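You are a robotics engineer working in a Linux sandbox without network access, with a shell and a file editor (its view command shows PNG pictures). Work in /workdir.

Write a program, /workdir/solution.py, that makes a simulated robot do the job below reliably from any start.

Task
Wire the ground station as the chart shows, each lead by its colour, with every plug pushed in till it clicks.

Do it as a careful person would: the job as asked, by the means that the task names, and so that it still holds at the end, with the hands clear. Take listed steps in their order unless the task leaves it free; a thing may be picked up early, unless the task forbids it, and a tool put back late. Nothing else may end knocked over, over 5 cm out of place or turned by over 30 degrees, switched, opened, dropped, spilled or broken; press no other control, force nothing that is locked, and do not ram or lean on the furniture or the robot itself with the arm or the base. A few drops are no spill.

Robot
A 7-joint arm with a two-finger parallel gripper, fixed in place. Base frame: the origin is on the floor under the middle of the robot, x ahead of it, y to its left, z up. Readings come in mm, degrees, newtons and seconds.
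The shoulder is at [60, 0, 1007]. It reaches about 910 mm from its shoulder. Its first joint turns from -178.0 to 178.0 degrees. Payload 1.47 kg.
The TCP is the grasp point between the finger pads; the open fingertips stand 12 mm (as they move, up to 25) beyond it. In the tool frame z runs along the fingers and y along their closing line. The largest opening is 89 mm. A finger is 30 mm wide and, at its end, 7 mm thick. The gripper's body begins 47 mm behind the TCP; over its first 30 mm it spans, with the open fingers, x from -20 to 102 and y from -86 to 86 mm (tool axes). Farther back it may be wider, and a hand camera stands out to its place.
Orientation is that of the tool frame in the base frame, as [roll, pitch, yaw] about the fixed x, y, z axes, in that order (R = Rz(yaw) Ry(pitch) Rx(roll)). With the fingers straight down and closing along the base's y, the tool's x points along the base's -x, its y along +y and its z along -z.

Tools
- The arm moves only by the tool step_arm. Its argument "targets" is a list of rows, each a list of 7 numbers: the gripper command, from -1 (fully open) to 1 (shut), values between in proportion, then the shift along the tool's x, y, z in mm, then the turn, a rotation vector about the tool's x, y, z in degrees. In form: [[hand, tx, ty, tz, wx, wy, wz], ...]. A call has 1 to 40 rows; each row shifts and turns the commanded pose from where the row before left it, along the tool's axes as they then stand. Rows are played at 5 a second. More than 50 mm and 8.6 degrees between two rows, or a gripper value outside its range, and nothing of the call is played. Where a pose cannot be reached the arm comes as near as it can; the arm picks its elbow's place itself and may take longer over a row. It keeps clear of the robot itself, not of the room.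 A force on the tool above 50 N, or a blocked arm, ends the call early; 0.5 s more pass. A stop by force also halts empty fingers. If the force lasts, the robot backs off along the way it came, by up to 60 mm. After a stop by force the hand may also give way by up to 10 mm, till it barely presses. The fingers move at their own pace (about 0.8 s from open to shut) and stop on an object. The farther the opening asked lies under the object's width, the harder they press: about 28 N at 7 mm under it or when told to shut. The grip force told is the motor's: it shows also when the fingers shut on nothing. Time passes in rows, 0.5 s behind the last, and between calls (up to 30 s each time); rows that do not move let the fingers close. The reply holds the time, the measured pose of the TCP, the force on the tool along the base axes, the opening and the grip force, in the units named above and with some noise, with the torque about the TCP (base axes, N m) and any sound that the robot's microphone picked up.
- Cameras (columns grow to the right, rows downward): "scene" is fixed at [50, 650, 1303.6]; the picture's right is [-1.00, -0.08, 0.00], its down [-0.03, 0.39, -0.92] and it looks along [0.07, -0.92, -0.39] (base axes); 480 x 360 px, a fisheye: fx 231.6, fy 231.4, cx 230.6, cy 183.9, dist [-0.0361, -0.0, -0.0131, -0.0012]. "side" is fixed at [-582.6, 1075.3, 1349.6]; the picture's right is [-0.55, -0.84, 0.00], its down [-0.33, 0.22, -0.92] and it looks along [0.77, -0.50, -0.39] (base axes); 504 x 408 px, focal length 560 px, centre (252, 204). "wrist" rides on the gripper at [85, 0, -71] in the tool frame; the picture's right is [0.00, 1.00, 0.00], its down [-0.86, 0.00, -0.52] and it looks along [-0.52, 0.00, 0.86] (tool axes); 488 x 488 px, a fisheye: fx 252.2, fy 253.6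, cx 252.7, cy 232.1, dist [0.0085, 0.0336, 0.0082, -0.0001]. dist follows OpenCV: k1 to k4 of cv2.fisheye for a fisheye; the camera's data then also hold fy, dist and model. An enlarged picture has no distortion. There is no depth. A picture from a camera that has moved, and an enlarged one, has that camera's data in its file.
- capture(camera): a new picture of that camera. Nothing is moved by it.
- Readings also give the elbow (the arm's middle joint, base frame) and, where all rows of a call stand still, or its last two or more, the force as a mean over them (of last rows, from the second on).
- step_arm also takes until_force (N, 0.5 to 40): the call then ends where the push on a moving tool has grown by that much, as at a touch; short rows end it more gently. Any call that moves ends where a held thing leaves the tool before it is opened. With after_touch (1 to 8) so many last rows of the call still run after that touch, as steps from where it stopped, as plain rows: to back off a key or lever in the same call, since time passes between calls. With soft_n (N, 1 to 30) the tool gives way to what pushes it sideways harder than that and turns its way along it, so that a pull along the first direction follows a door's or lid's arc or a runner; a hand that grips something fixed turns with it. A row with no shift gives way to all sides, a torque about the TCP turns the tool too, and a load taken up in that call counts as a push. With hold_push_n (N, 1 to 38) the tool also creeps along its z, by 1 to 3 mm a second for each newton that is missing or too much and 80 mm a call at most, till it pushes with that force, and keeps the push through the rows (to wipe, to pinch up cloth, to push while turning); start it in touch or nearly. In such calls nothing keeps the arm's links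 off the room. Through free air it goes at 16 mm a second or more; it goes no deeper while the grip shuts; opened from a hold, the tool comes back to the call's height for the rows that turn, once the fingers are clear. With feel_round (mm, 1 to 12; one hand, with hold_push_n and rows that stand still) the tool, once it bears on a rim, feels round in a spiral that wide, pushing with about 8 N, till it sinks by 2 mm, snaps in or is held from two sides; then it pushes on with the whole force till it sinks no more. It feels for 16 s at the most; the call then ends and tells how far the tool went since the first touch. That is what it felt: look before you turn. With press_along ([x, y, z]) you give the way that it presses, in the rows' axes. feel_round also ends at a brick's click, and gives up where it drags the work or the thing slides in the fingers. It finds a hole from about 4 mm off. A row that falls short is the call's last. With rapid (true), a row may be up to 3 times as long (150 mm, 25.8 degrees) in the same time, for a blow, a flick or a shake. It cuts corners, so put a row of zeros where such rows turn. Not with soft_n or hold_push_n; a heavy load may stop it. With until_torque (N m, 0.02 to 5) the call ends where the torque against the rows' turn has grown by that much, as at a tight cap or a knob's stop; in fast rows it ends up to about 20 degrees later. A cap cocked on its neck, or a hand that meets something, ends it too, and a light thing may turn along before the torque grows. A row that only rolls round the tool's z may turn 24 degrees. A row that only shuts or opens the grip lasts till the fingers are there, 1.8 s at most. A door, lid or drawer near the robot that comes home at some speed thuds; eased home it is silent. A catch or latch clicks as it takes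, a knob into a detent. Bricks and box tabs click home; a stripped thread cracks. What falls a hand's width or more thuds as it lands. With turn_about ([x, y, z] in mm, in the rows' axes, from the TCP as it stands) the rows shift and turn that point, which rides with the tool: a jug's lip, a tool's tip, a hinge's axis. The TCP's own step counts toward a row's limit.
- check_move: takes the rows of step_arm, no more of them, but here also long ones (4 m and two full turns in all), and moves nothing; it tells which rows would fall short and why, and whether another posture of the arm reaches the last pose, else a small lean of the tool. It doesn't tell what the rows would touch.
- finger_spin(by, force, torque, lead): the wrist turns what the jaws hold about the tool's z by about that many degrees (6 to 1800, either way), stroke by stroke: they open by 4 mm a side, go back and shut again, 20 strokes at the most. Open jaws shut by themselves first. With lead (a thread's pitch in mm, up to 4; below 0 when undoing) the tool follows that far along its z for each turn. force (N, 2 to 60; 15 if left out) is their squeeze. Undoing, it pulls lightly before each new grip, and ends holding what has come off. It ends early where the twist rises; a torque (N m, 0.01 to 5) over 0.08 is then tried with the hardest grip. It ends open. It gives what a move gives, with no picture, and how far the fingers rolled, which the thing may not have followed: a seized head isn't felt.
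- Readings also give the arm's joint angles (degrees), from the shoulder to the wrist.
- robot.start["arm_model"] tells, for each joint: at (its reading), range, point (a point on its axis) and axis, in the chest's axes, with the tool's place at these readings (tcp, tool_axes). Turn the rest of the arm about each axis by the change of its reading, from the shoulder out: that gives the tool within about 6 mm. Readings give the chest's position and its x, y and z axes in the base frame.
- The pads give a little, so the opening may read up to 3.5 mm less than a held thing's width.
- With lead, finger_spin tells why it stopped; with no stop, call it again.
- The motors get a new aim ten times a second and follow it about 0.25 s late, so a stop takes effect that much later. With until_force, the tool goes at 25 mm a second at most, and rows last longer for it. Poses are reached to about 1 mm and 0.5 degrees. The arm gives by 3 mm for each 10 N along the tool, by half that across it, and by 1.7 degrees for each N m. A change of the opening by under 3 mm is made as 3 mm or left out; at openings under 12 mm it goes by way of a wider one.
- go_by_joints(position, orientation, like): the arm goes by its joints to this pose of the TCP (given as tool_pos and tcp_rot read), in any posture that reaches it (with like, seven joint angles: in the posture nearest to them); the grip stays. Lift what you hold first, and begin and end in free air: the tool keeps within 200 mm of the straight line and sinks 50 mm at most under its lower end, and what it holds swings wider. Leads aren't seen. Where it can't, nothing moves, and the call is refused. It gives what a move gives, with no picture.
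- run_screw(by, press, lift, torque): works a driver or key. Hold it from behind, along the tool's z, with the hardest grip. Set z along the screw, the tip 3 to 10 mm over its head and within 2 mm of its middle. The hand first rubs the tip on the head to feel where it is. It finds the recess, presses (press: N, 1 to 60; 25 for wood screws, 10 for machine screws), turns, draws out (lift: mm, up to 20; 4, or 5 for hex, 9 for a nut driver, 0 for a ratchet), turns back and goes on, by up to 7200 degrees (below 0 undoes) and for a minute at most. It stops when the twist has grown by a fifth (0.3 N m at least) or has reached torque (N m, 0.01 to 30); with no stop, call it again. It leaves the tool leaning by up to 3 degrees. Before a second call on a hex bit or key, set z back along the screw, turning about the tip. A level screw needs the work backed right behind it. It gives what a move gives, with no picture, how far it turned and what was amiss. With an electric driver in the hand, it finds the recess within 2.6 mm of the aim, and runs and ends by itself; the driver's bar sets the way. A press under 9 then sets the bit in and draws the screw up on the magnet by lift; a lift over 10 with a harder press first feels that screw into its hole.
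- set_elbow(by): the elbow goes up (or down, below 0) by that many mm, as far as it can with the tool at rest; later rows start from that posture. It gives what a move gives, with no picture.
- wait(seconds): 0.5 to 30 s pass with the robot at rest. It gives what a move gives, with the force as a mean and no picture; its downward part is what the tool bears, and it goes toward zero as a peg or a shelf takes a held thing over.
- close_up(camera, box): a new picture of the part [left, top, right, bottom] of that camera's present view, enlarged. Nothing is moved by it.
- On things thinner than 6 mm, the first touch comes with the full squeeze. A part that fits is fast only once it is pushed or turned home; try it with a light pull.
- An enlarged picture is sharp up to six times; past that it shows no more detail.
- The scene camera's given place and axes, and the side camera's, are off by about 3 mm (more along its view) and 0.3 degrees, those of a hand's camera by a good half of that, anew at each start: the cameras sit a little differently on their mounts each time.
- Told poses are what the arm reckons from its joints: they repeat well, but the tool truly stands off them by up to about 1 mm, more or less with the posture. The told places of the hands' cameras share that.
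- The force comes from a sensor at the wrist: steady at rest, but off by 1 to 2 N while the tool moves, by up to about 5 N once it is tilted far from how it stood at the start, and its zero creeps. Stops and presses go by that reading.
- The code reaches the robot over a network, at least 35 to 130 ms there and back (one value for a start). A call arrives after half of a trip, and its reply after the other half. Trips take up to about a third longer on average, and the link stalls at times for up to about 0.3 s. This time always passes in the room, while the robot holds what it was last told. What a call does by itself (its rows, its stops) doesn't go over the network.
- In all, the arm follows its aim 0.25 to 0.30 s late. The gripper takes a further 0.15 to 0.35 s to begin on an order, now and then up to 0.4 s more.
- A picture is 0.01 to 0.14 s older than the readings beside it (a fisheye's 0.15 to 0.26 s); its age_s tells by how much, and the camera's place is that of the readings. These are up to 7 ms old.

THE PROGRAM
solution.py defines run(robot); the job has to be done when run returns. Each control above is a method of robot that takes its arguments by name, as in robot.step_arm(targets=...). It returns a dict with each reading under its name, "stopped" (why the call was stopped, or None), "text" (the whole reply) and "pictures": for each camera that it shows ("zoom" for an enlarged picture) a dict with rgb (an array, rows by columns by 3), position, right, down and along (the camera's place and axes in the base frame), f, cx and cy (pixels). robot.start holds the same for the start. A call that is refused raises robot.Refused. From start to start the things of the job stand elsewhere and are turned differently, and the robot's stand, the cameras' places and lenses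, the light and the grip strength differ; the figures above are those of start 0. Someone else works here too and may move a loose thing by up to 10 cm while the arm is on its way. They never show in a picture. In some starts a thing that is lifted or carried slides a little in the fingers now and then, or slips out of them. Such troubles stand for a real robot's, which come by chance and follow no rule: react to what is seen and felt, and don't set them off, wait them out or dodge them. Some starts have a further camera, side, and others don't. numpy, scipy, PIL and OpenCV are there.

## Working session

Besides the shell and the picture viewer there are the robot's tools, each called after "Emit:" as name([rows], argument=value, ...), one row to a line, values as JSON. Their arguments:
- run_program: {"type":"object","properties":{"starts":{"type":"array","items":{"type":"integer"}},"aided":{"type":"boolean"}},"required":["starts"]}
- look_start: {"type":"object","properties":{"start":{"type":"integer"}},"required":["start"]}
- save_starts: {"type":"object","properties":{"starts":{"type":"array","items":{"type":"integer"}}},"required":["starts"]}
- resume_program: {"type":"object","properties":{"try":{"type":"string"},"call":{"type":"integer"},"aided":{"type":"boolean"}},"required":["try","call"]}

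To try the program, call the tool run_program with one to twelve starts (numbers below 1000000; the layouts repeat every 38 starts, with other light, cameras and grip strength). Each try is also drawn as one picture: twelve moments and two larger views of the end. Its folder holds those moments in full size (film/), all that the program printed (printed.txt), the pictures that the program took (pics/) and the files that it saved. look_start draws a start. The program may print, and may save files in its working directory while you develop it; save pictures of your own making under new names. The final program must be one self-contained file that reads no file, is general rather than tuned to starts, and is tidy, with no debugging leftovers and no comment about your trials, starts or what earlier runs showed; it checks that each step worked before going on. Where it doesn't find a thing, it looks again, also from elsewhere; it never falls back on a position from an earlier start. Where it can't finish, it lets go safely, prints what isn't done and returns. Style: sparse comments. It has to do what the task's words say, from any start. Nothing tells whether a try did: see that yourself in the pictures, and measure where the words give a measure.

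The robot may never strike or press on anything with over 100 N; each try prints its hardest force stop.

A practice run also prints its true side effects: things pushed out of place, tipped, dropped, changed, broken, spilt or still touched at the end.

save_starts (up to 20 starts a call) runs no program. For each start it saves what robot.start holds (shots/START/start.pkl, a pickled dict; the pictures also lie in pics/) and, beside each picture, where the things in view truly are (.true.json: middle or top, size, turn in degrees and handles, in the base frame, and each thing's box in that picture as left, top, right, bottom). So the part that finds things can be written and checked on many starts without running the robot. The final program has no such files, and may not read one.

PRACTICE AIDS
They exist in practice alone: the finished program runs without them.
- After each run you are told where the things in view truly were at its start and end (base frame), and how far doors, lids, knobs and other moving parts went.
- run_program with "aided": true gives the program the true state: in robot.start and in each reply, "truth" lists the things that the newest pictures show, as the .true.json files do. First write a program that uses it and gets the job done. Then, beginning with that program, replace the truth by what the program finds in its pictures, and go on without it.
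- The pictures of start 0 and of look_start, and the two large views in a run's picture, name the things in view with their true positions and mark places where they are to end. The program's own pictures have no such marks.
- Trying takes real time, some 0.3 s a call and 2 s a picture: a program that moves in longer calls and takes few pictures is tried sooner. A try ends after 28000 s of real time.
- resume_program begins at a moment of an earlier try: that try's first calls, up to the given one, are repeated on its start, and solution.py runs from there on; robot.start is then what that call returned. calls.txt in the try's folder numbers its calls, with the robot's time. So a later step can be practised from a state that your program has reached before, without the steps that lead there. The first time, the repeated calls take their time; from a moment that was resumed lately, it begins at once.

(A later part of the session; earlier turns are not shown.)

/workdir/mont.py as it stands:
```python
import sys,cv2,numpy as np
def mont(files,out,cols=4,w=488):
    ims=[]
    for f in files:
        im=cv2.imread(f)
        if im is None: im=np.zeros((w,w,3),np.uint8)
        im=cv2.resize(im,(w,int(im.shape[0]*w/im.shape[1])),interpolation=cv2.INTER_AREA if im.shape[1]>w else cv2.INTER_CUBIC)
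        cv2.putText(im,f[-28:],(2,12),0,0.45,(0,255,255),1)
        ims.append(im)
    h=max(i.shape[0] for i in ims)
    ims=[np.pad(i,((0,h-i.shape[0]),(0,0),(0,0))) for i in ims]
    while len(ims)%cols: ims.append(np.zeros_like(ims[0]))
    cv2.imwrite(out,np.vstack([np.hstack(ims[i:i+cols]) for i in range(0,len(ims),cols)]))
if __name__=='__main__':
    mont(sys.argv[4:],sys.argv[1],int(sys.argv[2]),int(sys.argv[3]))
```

View /tmp/a.png

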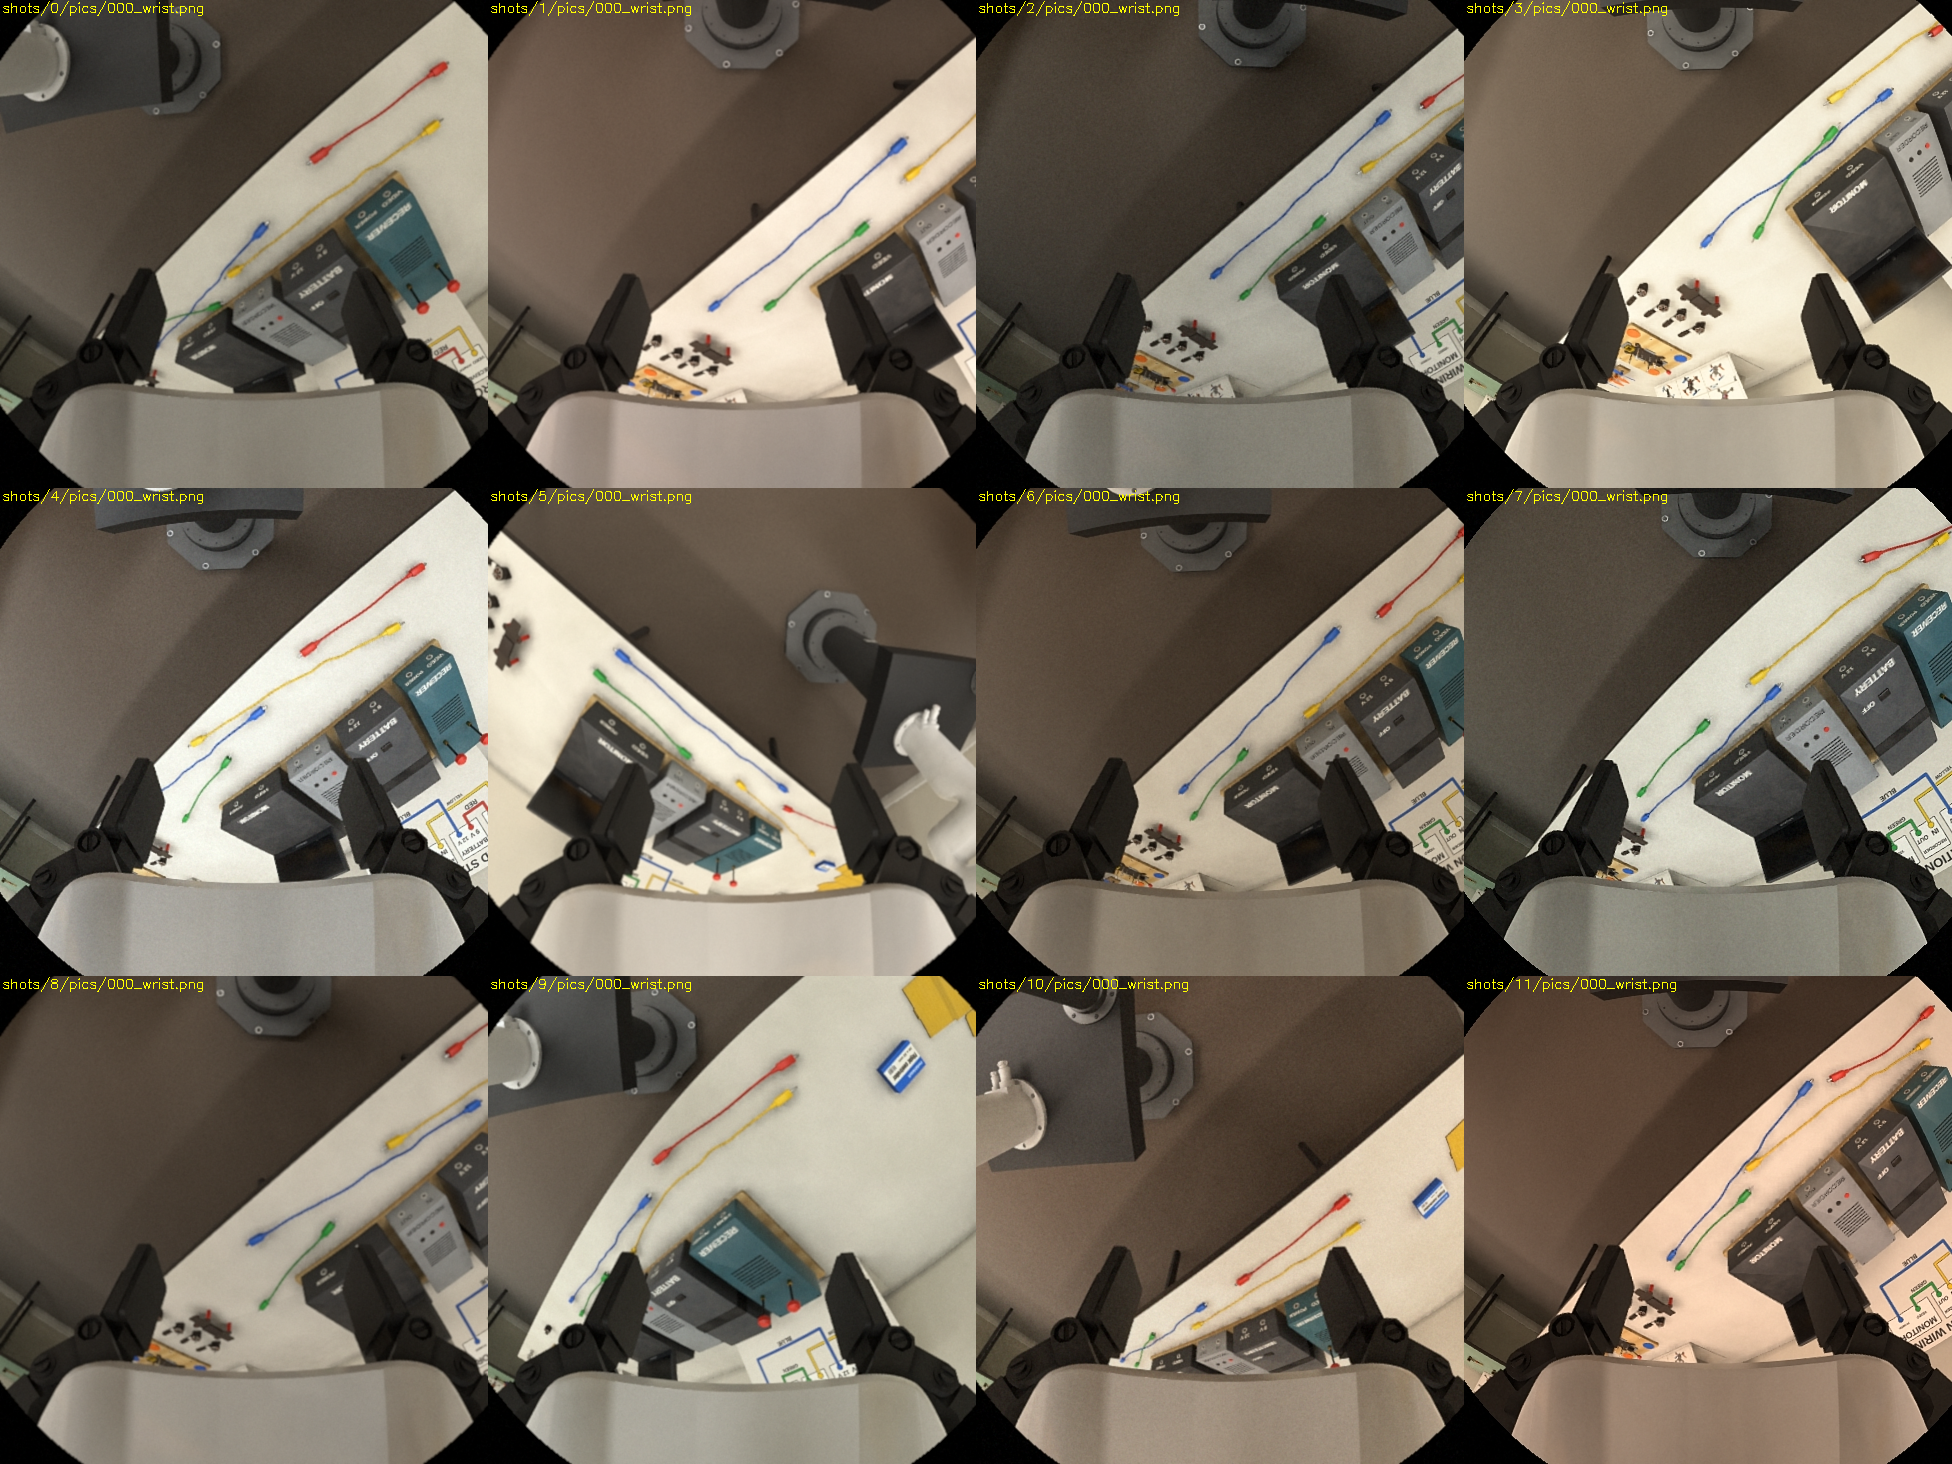

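View /tmp/b.png

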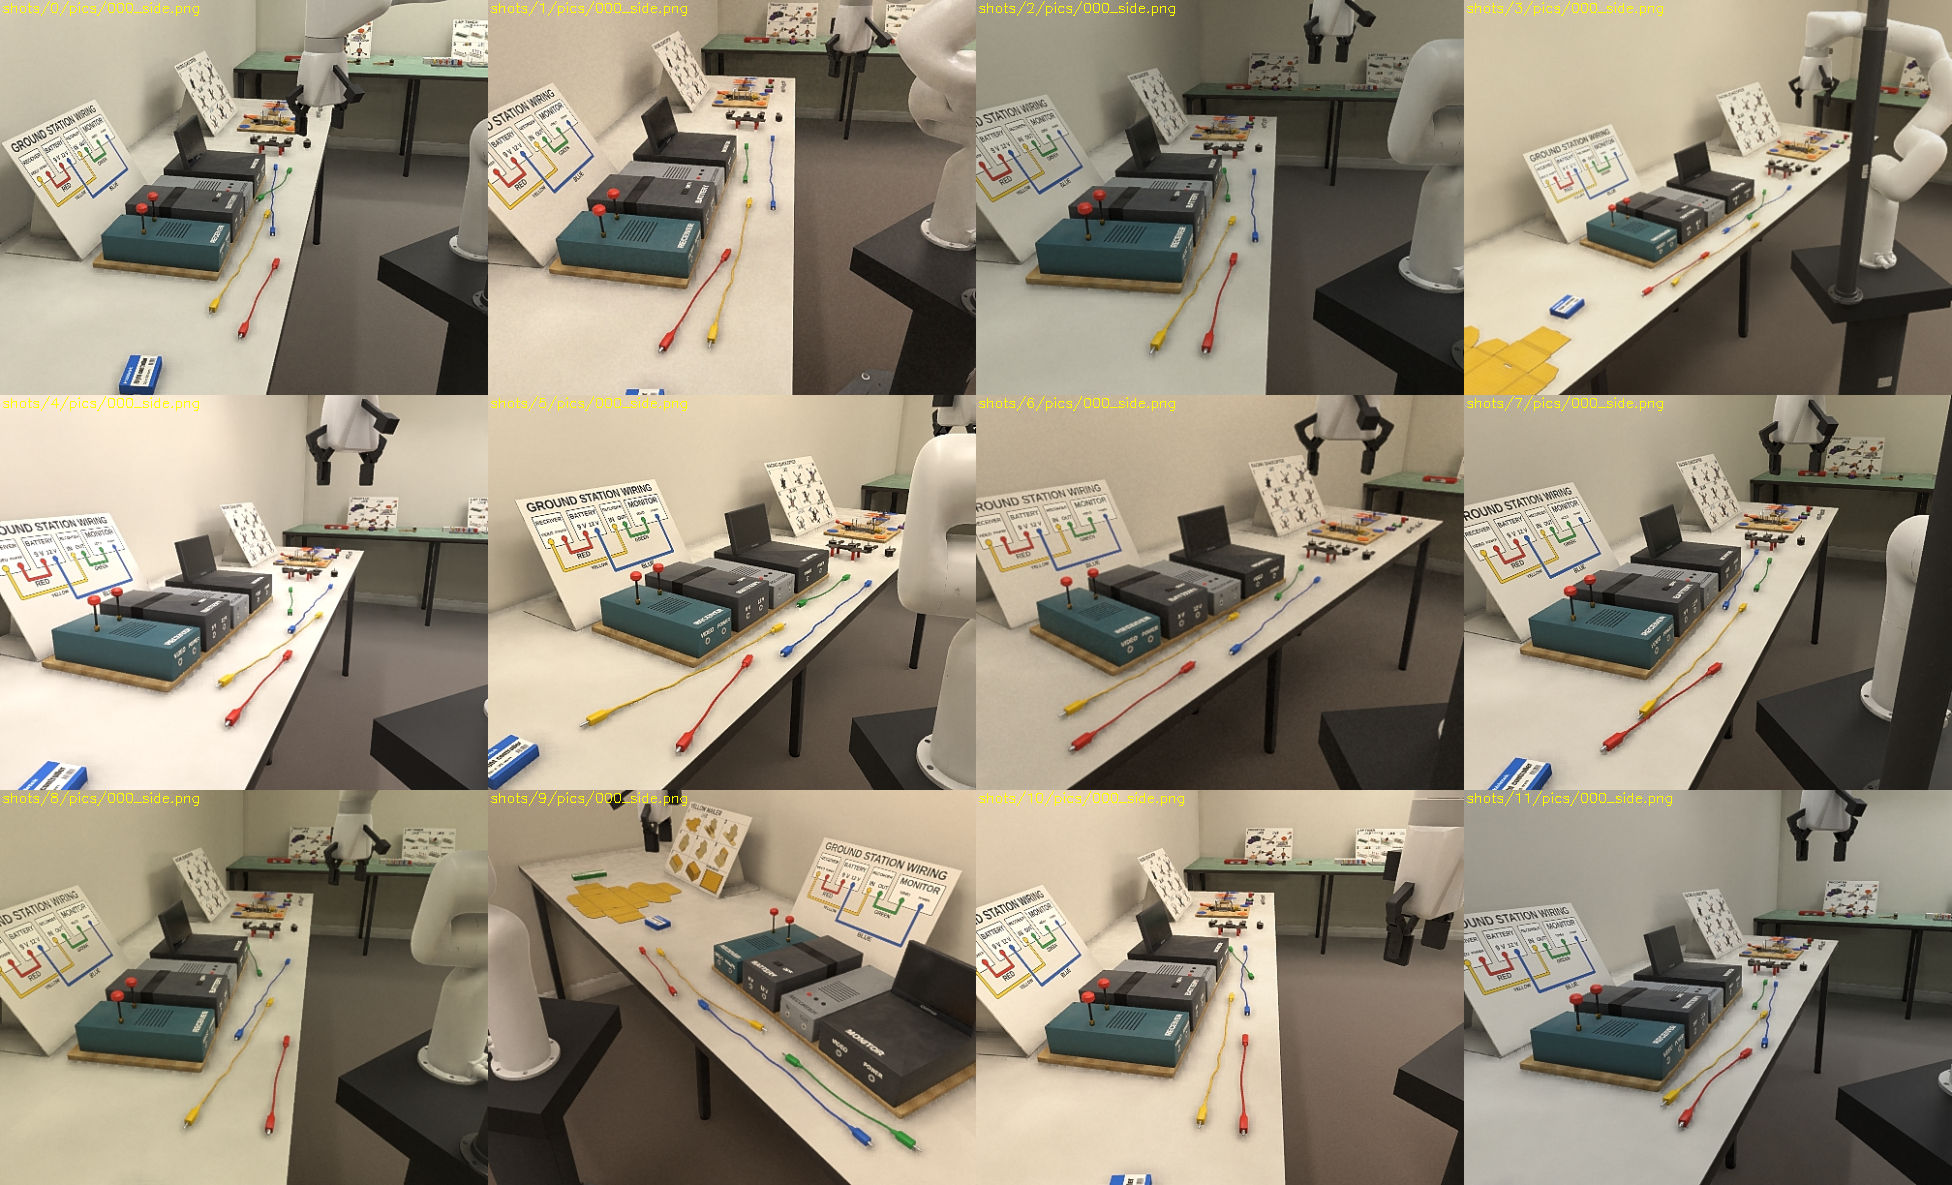

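```bash
cd /workdir; python3 mont.py /tmp/a.png 5 390 shots/{12..37}/pics/000_side.png;python3 mont.py /tmp/b.png 6 325 shots/{12..37}/pics/000_wrist.png
```

```text
(no output)
```

View /tmp/a.png

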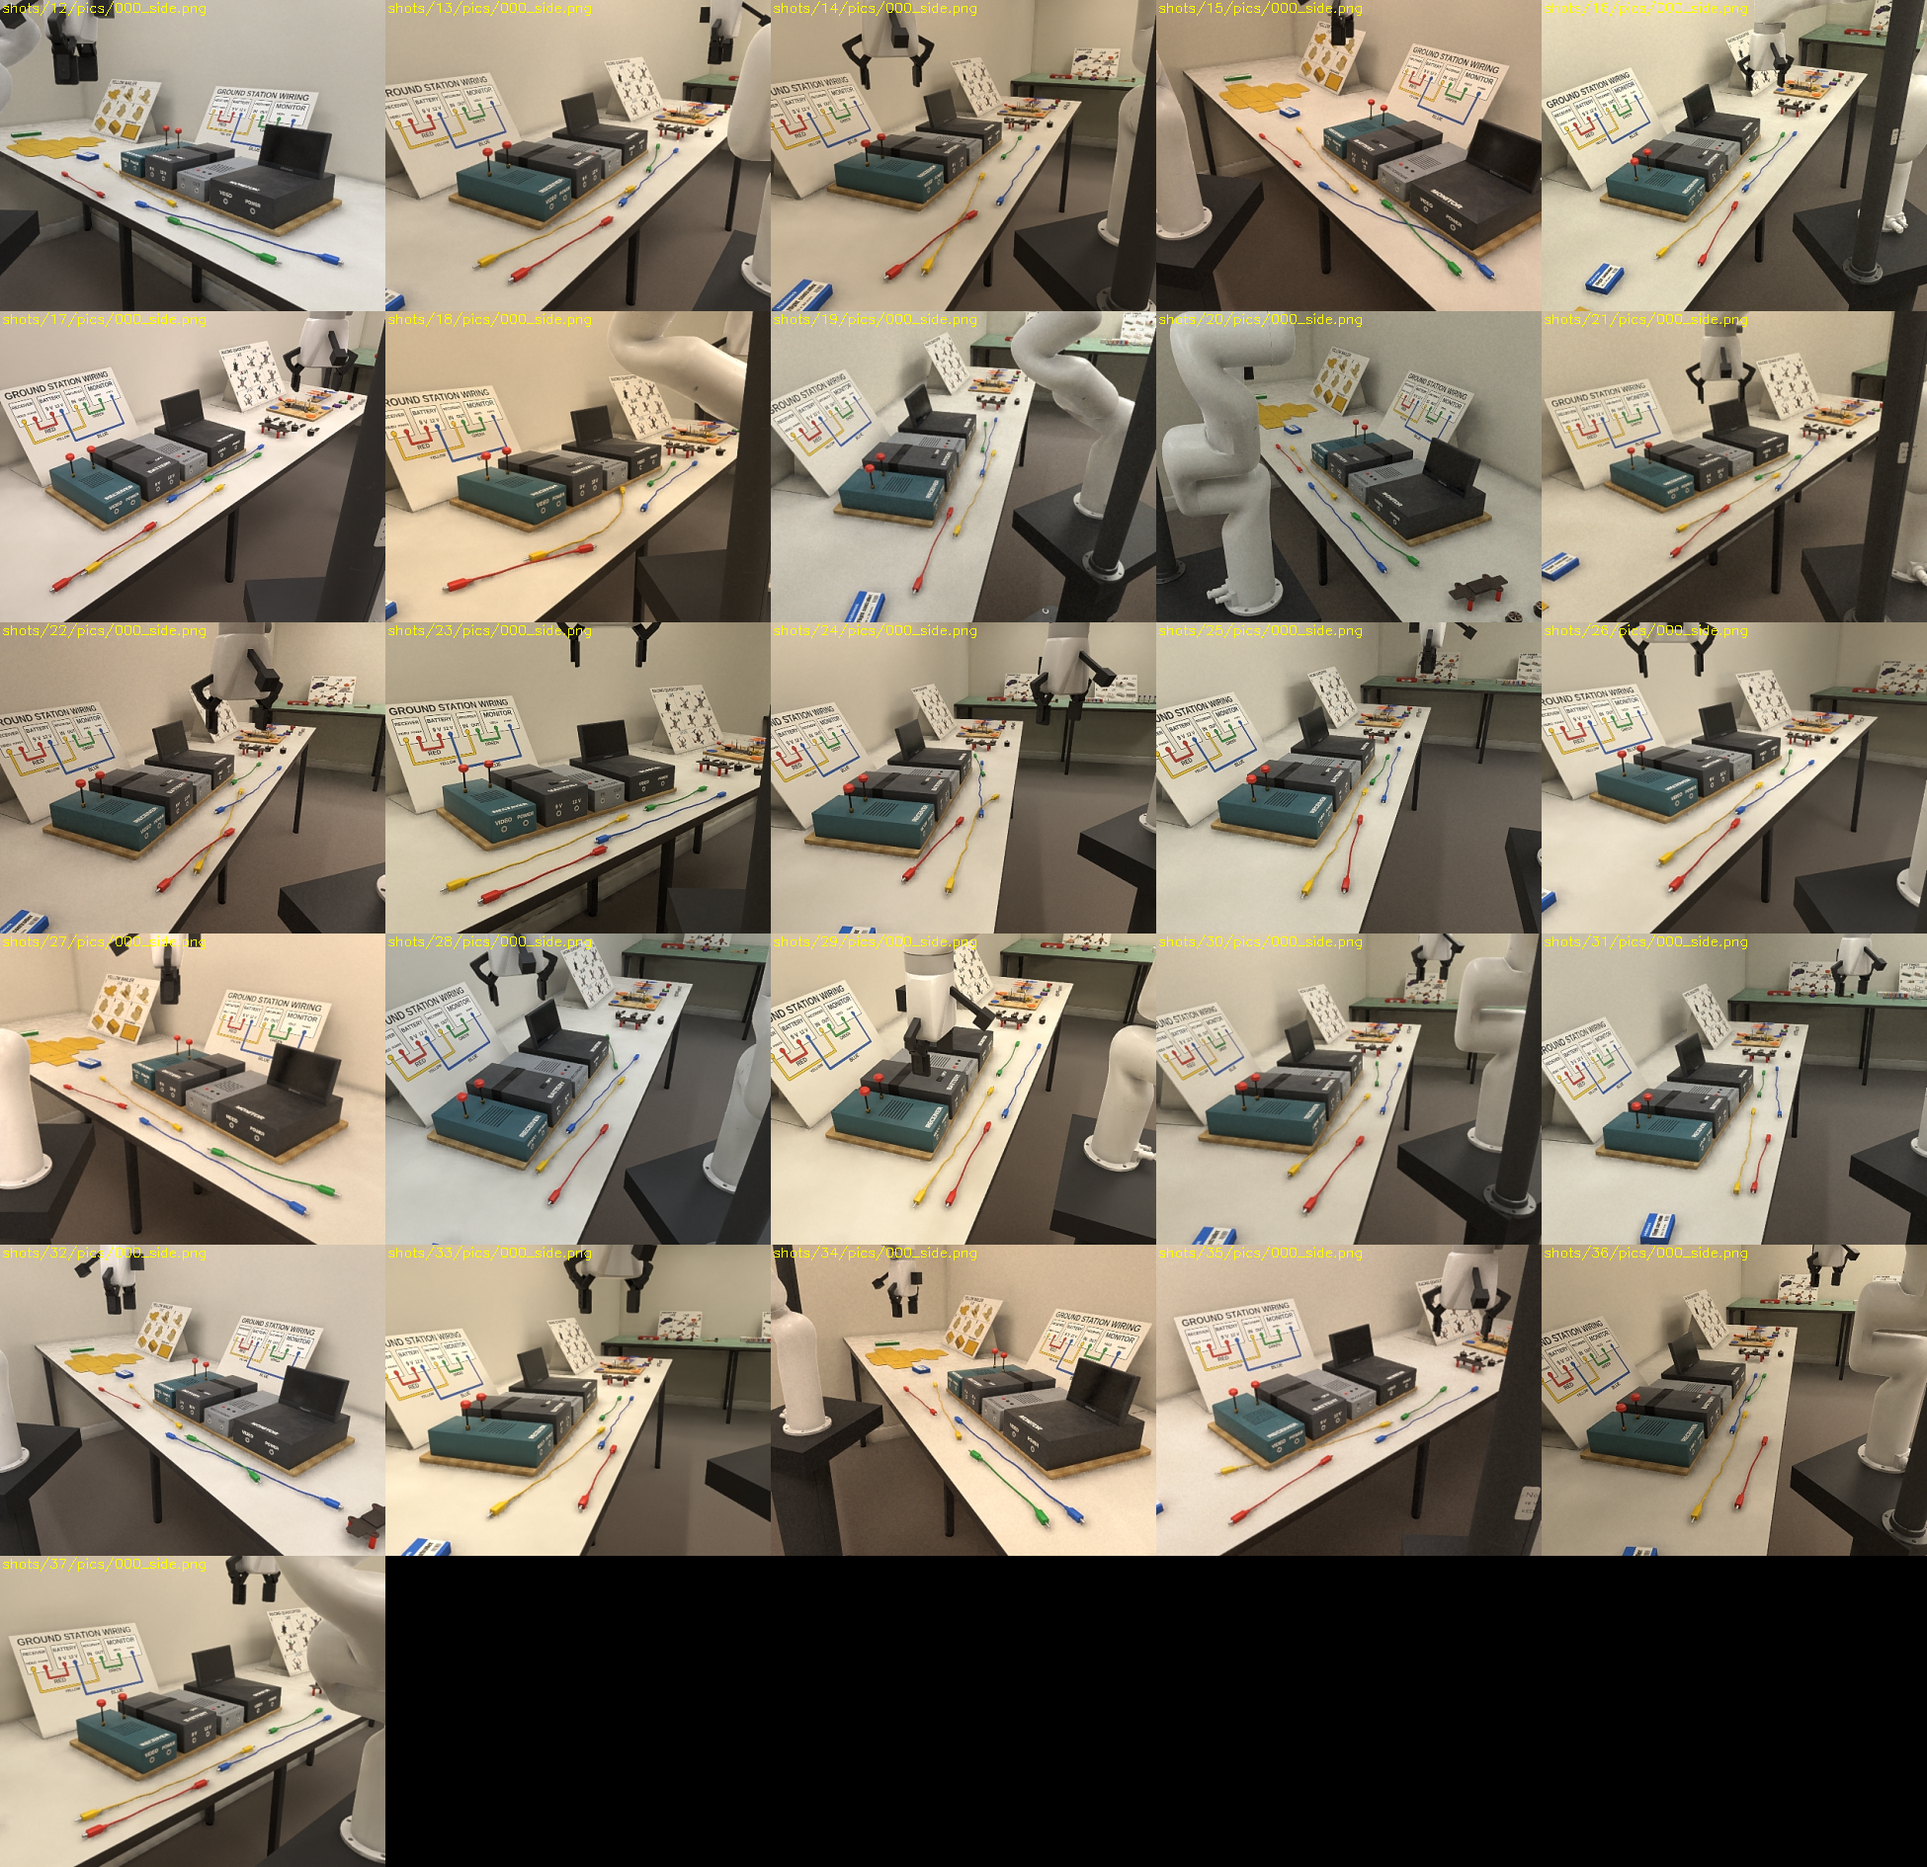

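View /tmp/b.png

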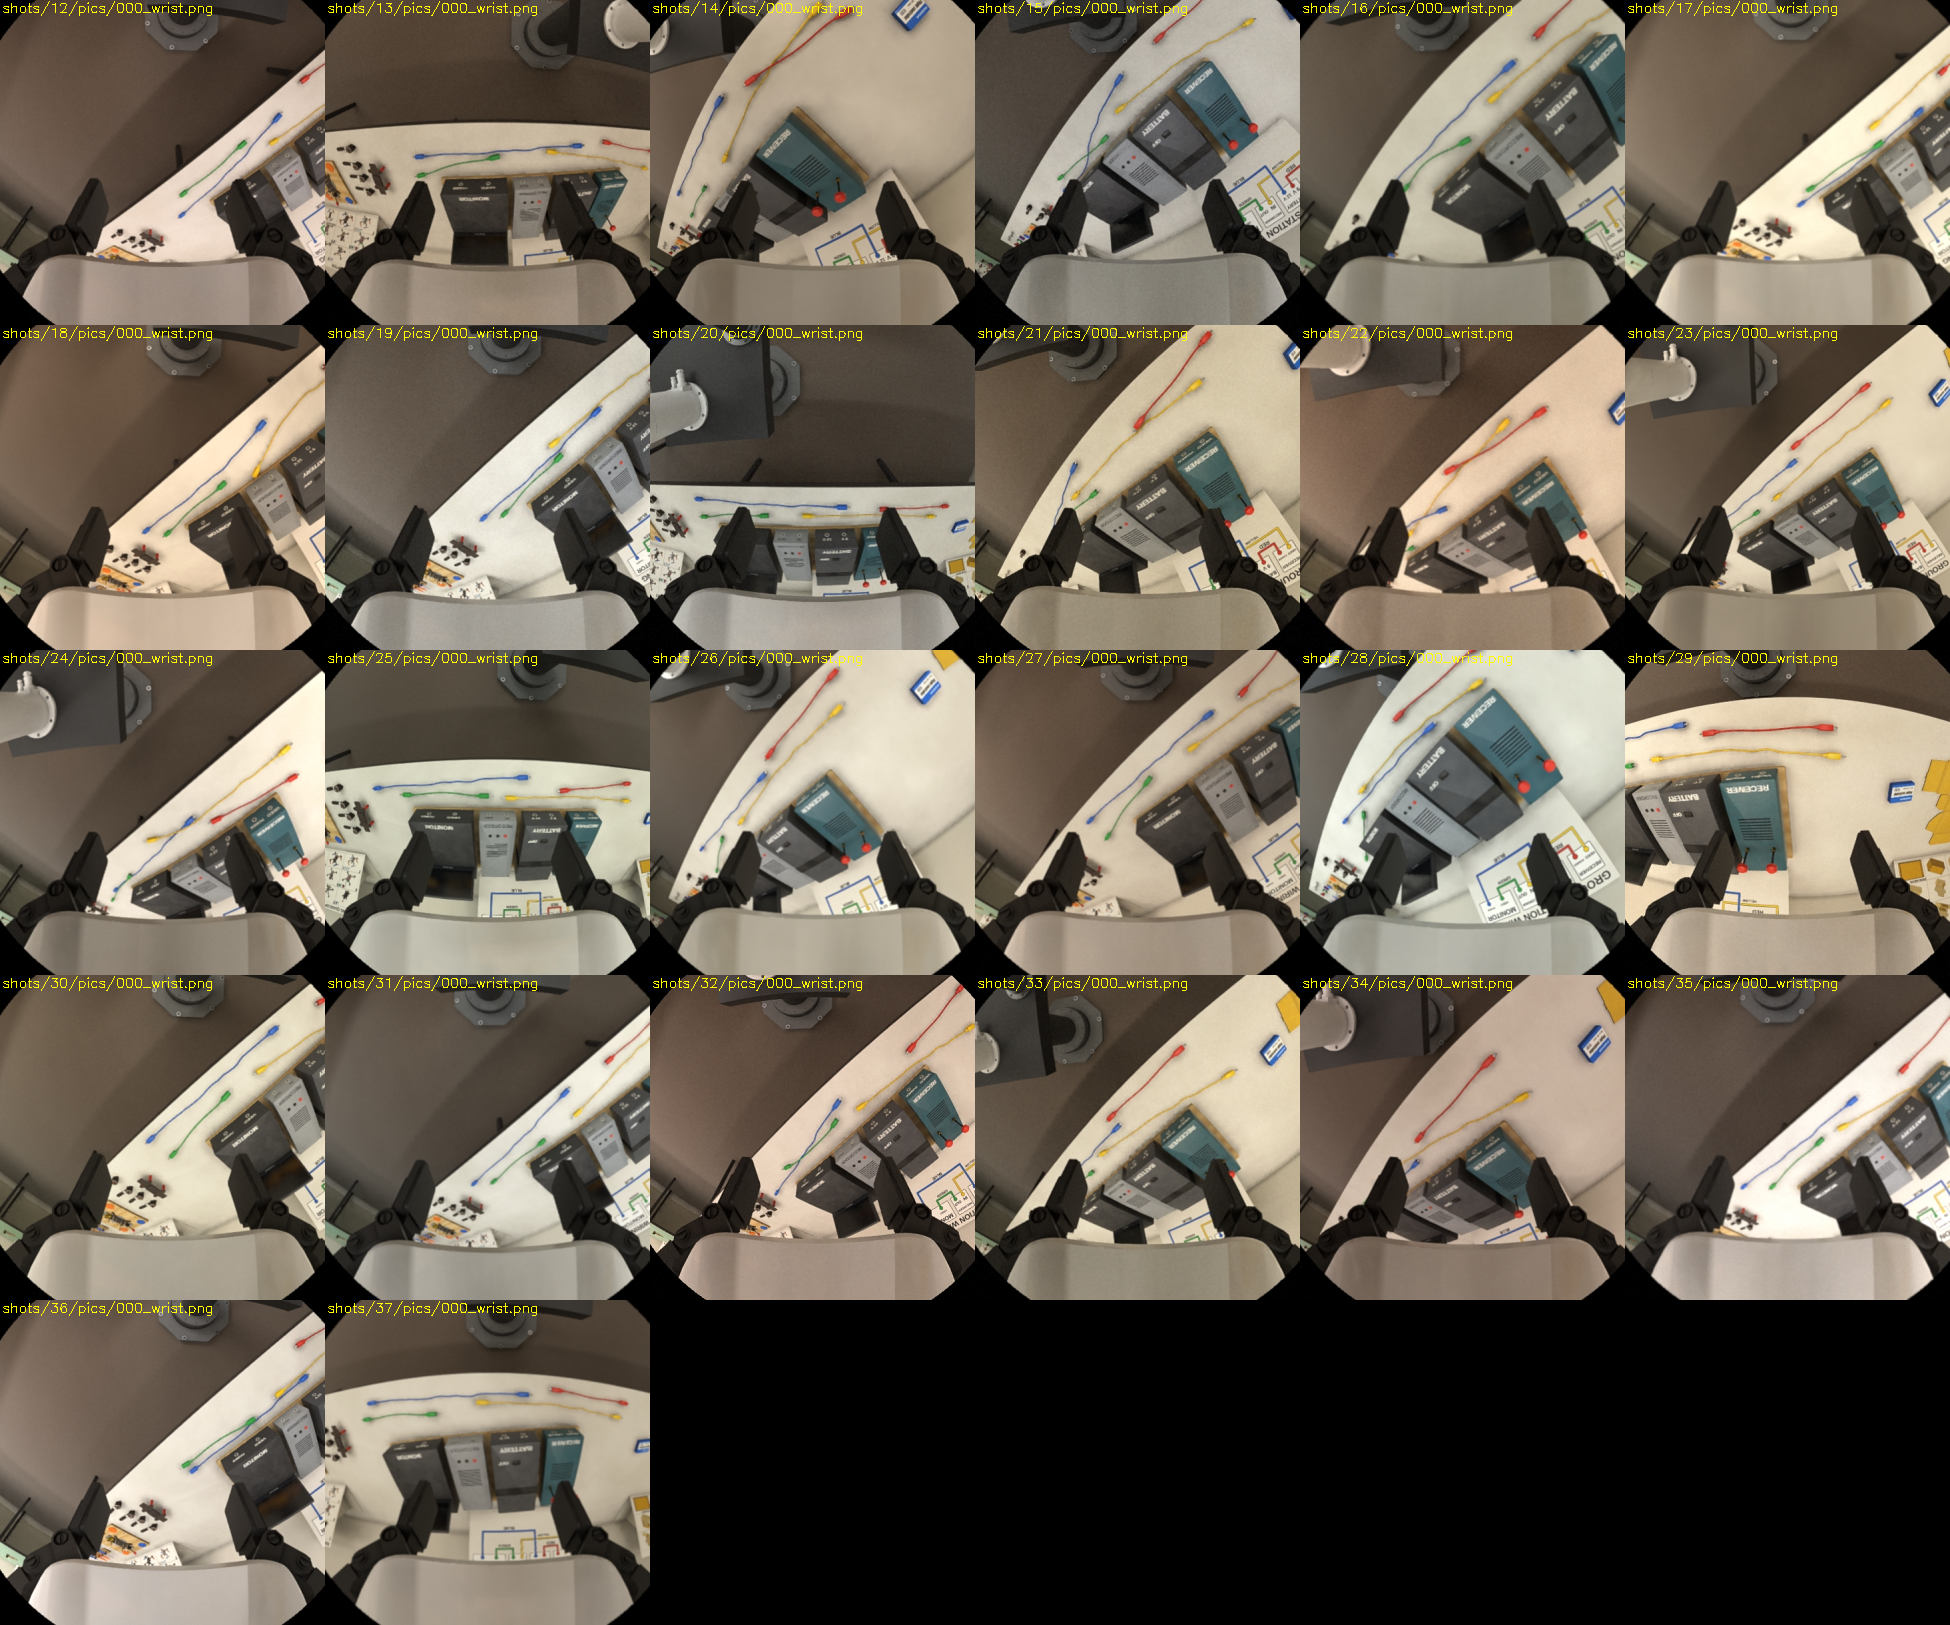

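```bash
cd /workdir; cat > solution.py <<'E'
import numpy as np, cv2, pickle
from scipy.spatial.transform import Rotation as Rot
def rz(a): return Rot.from_euler('z',a,degrees=True).as_matrix()
def ry(a): return Rot.from_euler('y',a,degrees=True).as_matrix()
DOWN=np.diag([-1.,1,-1])
def run(robot):
    st={'r':robot.start}
    def pose():
        r=st['r']; return np.array(r['tool_pos']),Rot.from_euler('xyz',r['tcp_rot'],degrees=True).as_matrix()
    def go(p,R,g=-1,**k):
        p0,R0=pose(); w=Rot.from_matrix(R0.T@R).as_rotvec()
        n=int(max(1,np.ceil(np.linalg.norm(p-p0)/40),np.ceil(np.degrees(np.linalg.norm(w))/8)))
        rows=[];Rc=R0
        for i in range(n):
            rows.append([g,*(Rc.T@(p-p0)/n),*np.degrees(w/n)]);Rc=Rc@Rot.from_rotvec(w/n).as_matrix()
        st['r']=robot.step_arm(targets=[[float(x) for x in r] for r in rows],**k)
        print(st['r']['text'],list(st['r']['pictures']),'want',p)
    print(robot.start['truth'])
    O=np.array([577,473,0.]);S=rz(-45)
    def W(x,y,z): return O+S@np.array([x,y,z])
    F=rz(45)
    go(W(0,-220,1050),F@DOWN)
    r=robot.capture(camera='wrist');print(r['text'],r.keys(),r['truth'])
    go(W(0,-220,1000),F@ry(-30)@DOWN)
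    robot.capture(camera='wrist')
    r=robot.close_up(camera='wrist',box=[150,30,350,230]);print(r['text'],{k:v for k,v in r['pictures']['zoom'].items() if k!='rgb'},r['pictures']['zoom']['rgb'].shape)
    for x in (-220,-90,30,200):
        go(W(x,-190,850),F@ry(-20)@DOWN)
        robot.capture(camera='wrist')
        robot.close_up(camera='wrist',box=[170,150,330,310])
    go(W(200,-190,850),F@DOWN)
    go(np.array([376,365,830.]),rz(53-90)@DOWN)
    robot.capture(camera='wrist')
    robot.close_up(camera='wrist',box=[190,100,310,220])
    go(np.array([244,453,830.]),rz(40)@DOWN)
    robot.capture(camera='wrist')
    robot.close_up(camera='wrist',box=[190,100,310,220])
    go(np.array([467,316,830.]),rz(40)@DOWN)
    robot.capture(camera='wrist')
    robot.close_up(camera='wrist',box=[190,100,310,220])
    go(np.array([467,316,900.]),rz(40)@DOWN,1)
    robot.capture(camera='wrist')
E
```

```text
(no output)
```

Emit:
run_program(starts=[0], aided=true)

```text
start 0: the program ran to its end; ended at 24 s after 29 calls; force stops 0; side effects: none; picture: runs/003_start0/film.png
truly, at the start (base frame, mm): red lead middle [167.0, 548.0, 754.0]; red plug middle [86.0, 639.0, 756.0], turned 40.0 degrees; red plug middle [244.0, 453.0, 756.0], turned -140.0 degrees; yellow lead middle [321.0, 479.0, 753.0]; yellow plug middle [178.0, 646.0, 756.0], turned 41.0 degrees; yellow plug middle [467.0, 316.0, 756.0], turned -139.0 degrees; green lead middle [622.0, 164.0, 755.0]; green plug middle [563.0, 273.0, 757.0], turned 28.0 degrees; green plug middle [698.0, 65.0, 757.0], turned -140.0 degrees; blue lead middle [563.0, 227.0, 753.0]; blue plug middle [376.0, 365.0, 756.0], turned 53.0 degrees; ground station middle [577.0, 473.0, 848.0], turned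 -45.0 degrees
truly, at the end (base frame, mm): red lead middle [167.0, 548.0, 754.0]; red plug middle [86.0, 639.0, 756.0], turned 40.0 degrees; red plug middle [244.0, 453.0, 756.0], turned -140.0 degrees; yellow lead middle [321.0, 479.0, 753.0]; yellow plug middle [178.0, 646.0, 756.0], turned 41.0 degrees; yellow plug middle [467.0, 316.0, 756.0], turned -139.0 degrees; green lead middle [622.0, 164.0, 755.0]; green plug middle [563.0, 273.0, 757.0], turned 28.0 degrees; green plug middle [698.0, 65.0, 757.0], turned -140.0 degrees; blue lead middle [563.0, 227.0, 753.0]; blue plug middle [376.0, 365.0, 756.0], turned 53.0 degrees; blue plug middle [746.0, 85.0, 756.0], turned -127.0 degrees; ground station middle [577.0, 473.0, 848.0], turned -45.0 degrees
[[1.0, 0.0, 0.0], [0.0, 1.0, 0.0], [0.0, 0.0, 1.0]] [] want [584.07106781 197.22835534 850.        ]
time_s: 14.4
tool_pos: [583.7, 197.1, 850.2]
tcp_rot: [179.9, -0.2, -135.1]
contact_force: [-0.4, 0.0, -0.4]
moment: [0.0, -0.04, 0.0]
grip_width: 88.8
finger_force: 0.1
joint angles: [142.8, -62.3, -98.8, 99.7, -63.5, 77.9, -167.5]
elbow: [301.1, -117.9, 1135.9]
joints allow a turn about the tool's z of: [360.0, -10.0]
chest position: [0.1, 0.1, 1007.0]
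chest axes: [[1.0, 0.0, 0.0], [0.0, 1.0, 0.0], [0.0, 0.0, 1.0]] [] want [584.07106781 197.22835534 850.        ]
time_s: 18.0
tool_pos: [376.7, 364.9, 829.6]
tcp_rot: [179.8, 0.2, 142.8]
contact_force: [0.3, -0.1, 0.0]
moment: [0.01, 0.04, 0.0]
grip_width: 88.8
finger_force: 0.0
joint angles: [159.9, -46.0, -102.4, 120.5, -53.7, 60.9, -57.1]
elbow: [283.1, -26.9, 1201.9]
joints allow a turn about the tool's z of: [250.0, -120.0]
chest position: [0.1, 0.1, 1007.0]
chest axes: [[1.0, 0.0, 0.0], [0.0, 1.0, 0.0], [0.0, 0.0, 1.0]] [] want [376. 365. 830.]
time_s: 20.8
tool_pos: [253.6, 447.0, 830.6]
tcp_rot: [179.8, 0.2, -145.3]
contact_force: [0.2, 0.2, -0.2]
moment: [-0.02, 0.03, 0.0]
grip_width: 88.8
finger_force: 0.1
joint angles: [175.3, -69.0, -90.4, 117.7, -71.5, 79.7, -103.4]
elbow: [337.0, 30.0, 1111.7]
out of reach, approached as far as the arm can: row 10 (row 10: joint 1 at its end (1 is at the shoulder); short by 11.0 mm and 5.0 degrees)
joints allow a turn about the tool's z of: [280.0, -70.0]
chest position: [0.1, 0.1, 1007.0]
chest axes: [[1.0, 0.0, 0.0], [0.0, 1.0, 0.0], [0.0, 0.0, 1.0]] [] want [244. 453. 830.]
time_s: 23.0
tool_pos: [467.1, 315.6, 829.6]
tcp_rot: [179.9, -0.4, -139.9]
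contact_force: [0.1, -0.2, -0.2]
moment: [0.02, 0.02, 0.0]
grip_width: 88.8
finger_force: 0.1
joint angles: [151.8, -72.5, -90.6, 110.5, -73.4, 83.6, -138.9]
elbow: [330.9, -86.0, 1093.9]
joints allow a turn about the tool's z of: [340.0, -30.0]
chest position: [0.1, 0.1, 1007.0]
chest axes: [[1.0, -0.0001, 0.0], [0.0001, 1.0, 0.0], [0.0, 0.0, 1.0]] [] want [467. 316. 830.]
time_s: 24.2
tool_pos: [466.4, 316.1, 899.7]
tcp_rot: [179.9, 0.3, -140.1]
contact_force: [-0.2, -0.2, -0.4]
moment: [0.02, -0.01, 0.0]
grip_width: 19.6
finger_force: 2.8
joint angles: [151.0, -67.6, -84.0, 107.7, -67.0, 88.3, -140.3]
elbow: [319.8, -84.0, 1123.9]
joints allow a turn about the tool's z of: [340.0, -30.0]
chest position: [0.1, 0.1, 1007.0]
chest axes: [[1.0, 0.0, 0.0], [0.0, 1.0, 0.0], [0.0, 0.0, 1.0]] [] want [467. 316. 900.]
```

```bash
cd /workdir; R=runs/003_start0; ls $R $R/pics $R/film; cat $R/calls.txt | cut -c1-200 | head -8; grep -v -E "^chest|^moment|^finger_f|^grip_w" $R/printed.txt | cut -c1-600 | head -70; python3 mont.py /tmp/a.png 4 488 $(ls $R/pics/*.png | grep -v 000_)
```

```text
runs/003_start0:
calls.txt
film
film.png
pics
printed.txt
solution.py

runs/003_start0/film:
00_0s.png
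01_0s.png
02_7s.png
03_7s.png
04_13s.png
05_13s.png
06_18s.png
07_18s.png
08_23s.png
09_23s.png
10_24s.png
11_24s.png

runs/003_start0/pics:
000_scene.json
000_scene.png
000_side.json
000_side.png
000_wrist.json
000_wrist.png
002_wrist.json
002_wrist.png
004_wrist.json
004_wrist.png
005_zoom.json
005_zoom.png
008_wrist.json
008_wrist.png
009_zoom.json
009_zoom.png
011_wrist.json
011_wrist.png
012_zoom.json
012_zoom.png
014_wrist.json
014_wrist.png
015_zoom.json
015_zoom.png
018_wrist.json
018_wrist.png
019_zoom.json
019_zoom.png
023_wrist.json
023_wrist.png
024_zoom.json
024_zoom.png
026_wrist.json
026_wrist.png
027_zoom.json
027_zoom.png
029_wrist.json
029_wrist.png
031_zoom.json
031_zoom.png
033_wrist.json
033_wrist.png
1 3.1 s step_arm
2 3.1 s capture
3 4.6 s step_arm
4 4.6 s capture
5 4.7 s close_up
6 7.0 s step_arm
7 7.1 s capture
8 7.2 s close_up
[{'name': 'red lead', 'centre': [167.0, 548.0, 754.0], 'corners': [[229.0, 470.0, 756.0], [229.0, 470.0, 756.0], [100.0, 622.0, 756.0], [100.0, 622.0, 756.0]], 'top_z': 757.0}, {'name': 'red plug', 'centre': [86.0, 639.0, 756.0], 'size': [13.0, 13.0, 48.0], 'yaw': 40.0, 'tilt': 90, 'foot_top_z': [750.0, 763.0]}, {'name': 'red plug', 'centre': [244.0, 453.0, 756.0], 'size': [13.0, 13.0, 48.0], 'yaw': -140.0, 'tilt': 90, 'foot_top_z': [750.0, 763.0]}, {'name': 'yellow lead', 'centre': [321.0, 479.0, 753.0], 'corners': [[451.0, 334.0, 757.0], [451.0, 334.0, 757.0], [195.0, 628.0, 757.0], [195.0, 
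time_s: 3.1
tool_pos: [422.2, 317.1, 1050.4]
tcp_rot: [179.9, 0.0, -134.7]
contact_force: [0.4, 0.2, -0.1]
joint angles: [146.4, -44.4, -76.2, 99.8, -42.7, 92.4, -152.2]
elbow: [251.0, -66.0, 1225.0]
joints allow a turn about the tool's z of: [360.0, -30.0]
taken dict_keys(['stopped', 'text', 'taken', 'truth', 'pictures']) [{'name': 'red lead', 'centre': [167.0, 548.0, 754.0], 'corners': [[229.0, 470.0, 756.0], [229.0, 470.0, 756.0], [100.0, 622.0, 756.0], [100.0, 622.0, 756.0]], 'top_z': 757.0}, {'name': 'red plug', 'centre': [86.0, 639.0, 756.0], 'size': [13.0, 13.0, 48.0], 'yaw': 40.0, 'tilt': 90, 'foot_top_z': [750.0, 763.0]}, {'name': 'red plug', 'centre': [244.0, 453.0, 756.0], 'size': [13.0, 13.0, 48.0], 'yaw': -140.0, 'tilt': 90, 'foot_top_z': [750.0, 763.0]}, {'name': 'yellow lead', 'centre': [321.0, 479.0, 753.0], 'corners': [[451.0, 33
time_s: 4.6
tool_pos: [421.2, 317.9, 999.9]
tcp_rot: [-179.9, 29.9, -135.4]
contact_force: [0.1, -0.2, -0.2]
joint angles: [121.4, -55.4, -65.7, 134.8, -69.7, 57.6, -136.7]
elbow: [220.1, -171.0, 1191.1]
joints allow a turn about the tool's z of: [360.0, -40.0]
1.85 times; it has an f, cx and cy of its own {'position': array([ 343.9,  241.8, 1018.6]), 'right': array([-0.7016,  0.7126, -0.0024]), 'down': array([0.3424, 0.34  , 0.8759]), 'along': array([ 0.6249,  0.6137, -0.4825]), 'f': 466.5, 'cx': 251.1, 'cy': 491.7, 'age_s': 0.257} (488, 488, 3)
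time_s: 7.0
tool_pos: [287.0, 494.2, 850.7]
tcp_rot: [179.8, 20.2, -135.0]
contact_force: [0.4, 0.0, -0.1]
joint angles: [175.2, -55.8, -96.2, 121.4, -82.9, 60.8, -106.7]
elbow: [309.0, 32.0, 1167.0]
joints allow a turn about the tool's z of: [280.0, -60.0]
time_s: 8.7
tool_pos: [378.1, 402.4, 849.7]
tcp_rot: [-179.9, 20.0, -134.8]
contact_force: [0.2, 0.2, -0.2]
joint angles: [153.2, -56.4, -93.0, 128.7, -82.7, 56.3, -120.6]
elbow: [302.9, -64.0, 1167.1]
joints allow a turn about the tool's z of: [310.0, -50.0]
time_s: 10.3
tool_pos: [464.5, 316.8, 850.1]
tcp_rot: [180.0, 20.0, -134.9]
contact_force: [0.1, -0.1, 0.2]
joint angles: [137.4, -60.2, -92.4, 128.6, -81.5, 54.7, -137.1]
elbow: [283.9, -134.0, 1151.1]
joints allow a turn about the tool's z of: [350.0, -30.0]
time_s: 12.9
tool_pos: [583.5, 197.9, 850.1]
tcp_rot: [-179.9, 20.0, -135.0]
contact_force: [0.3, 0.3, -0.1]
joint angles: [126.8, -66.1, -95.1, 117.5, -77.1, 55.9, -161.5]
elbow: [263.0, -185.0, 1121.9]
joints allow a turn about the tool's z of: [360.0, -10.0]
time_s: 14.4
tool_pos: [583.7, 197.1, 850.2]
tcp_rot: [179.9, -0.2, -135.1]
contact_force: [-0.4, 0.0, -0.4]
joint angles: [142.8, -62.3, -98.8, 99.7, -63.5, 77.9, -167.5]
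elbow: [301.1, -117.9, 1135.9]
joints allow a turn about the tool's z of: [360.0, -10.0]
time_s: 18.0
tool_pos: [376.7, 364.9, 829.6]
tcp_rot: [179.8, 0.2, 142.8]
contact_force: [0.3, -0.1, 0.0]
joint angles: [159.9, -46.0, -102.4, 120.5, -53.7, 60.9, -57.1]
elbow: [283.1, -26.9, 1201.9]
joints allow a turn about the tool's z of: [250.0, -120.0]
time_s: 20.8
tool_pos: [253.6, 447.0, 830.6]
tcp_rot: [179.8, 0.2, -145.3]
contact_force: [0.2, 0.2, -0.2]
joint angles: [175.3, -69.0, -90.4, 117.7, -71.5, 79.7, -103.4]
elbow: [337.0, 30.0, 1111.7]
out of reach, approached as far as the arm can: row 10 (row 10: joint 1 at its end (1 is at the shoulder); short by 11.0 mm and 5.0 degrees)
joints allow a turn about the tool's z of: [280.0, -70.0]
time_s: 23.0
tool_pos: [467.1, 315.6, 829.6]
tcp_rot: [179.9, -0.4, -139.9]
```

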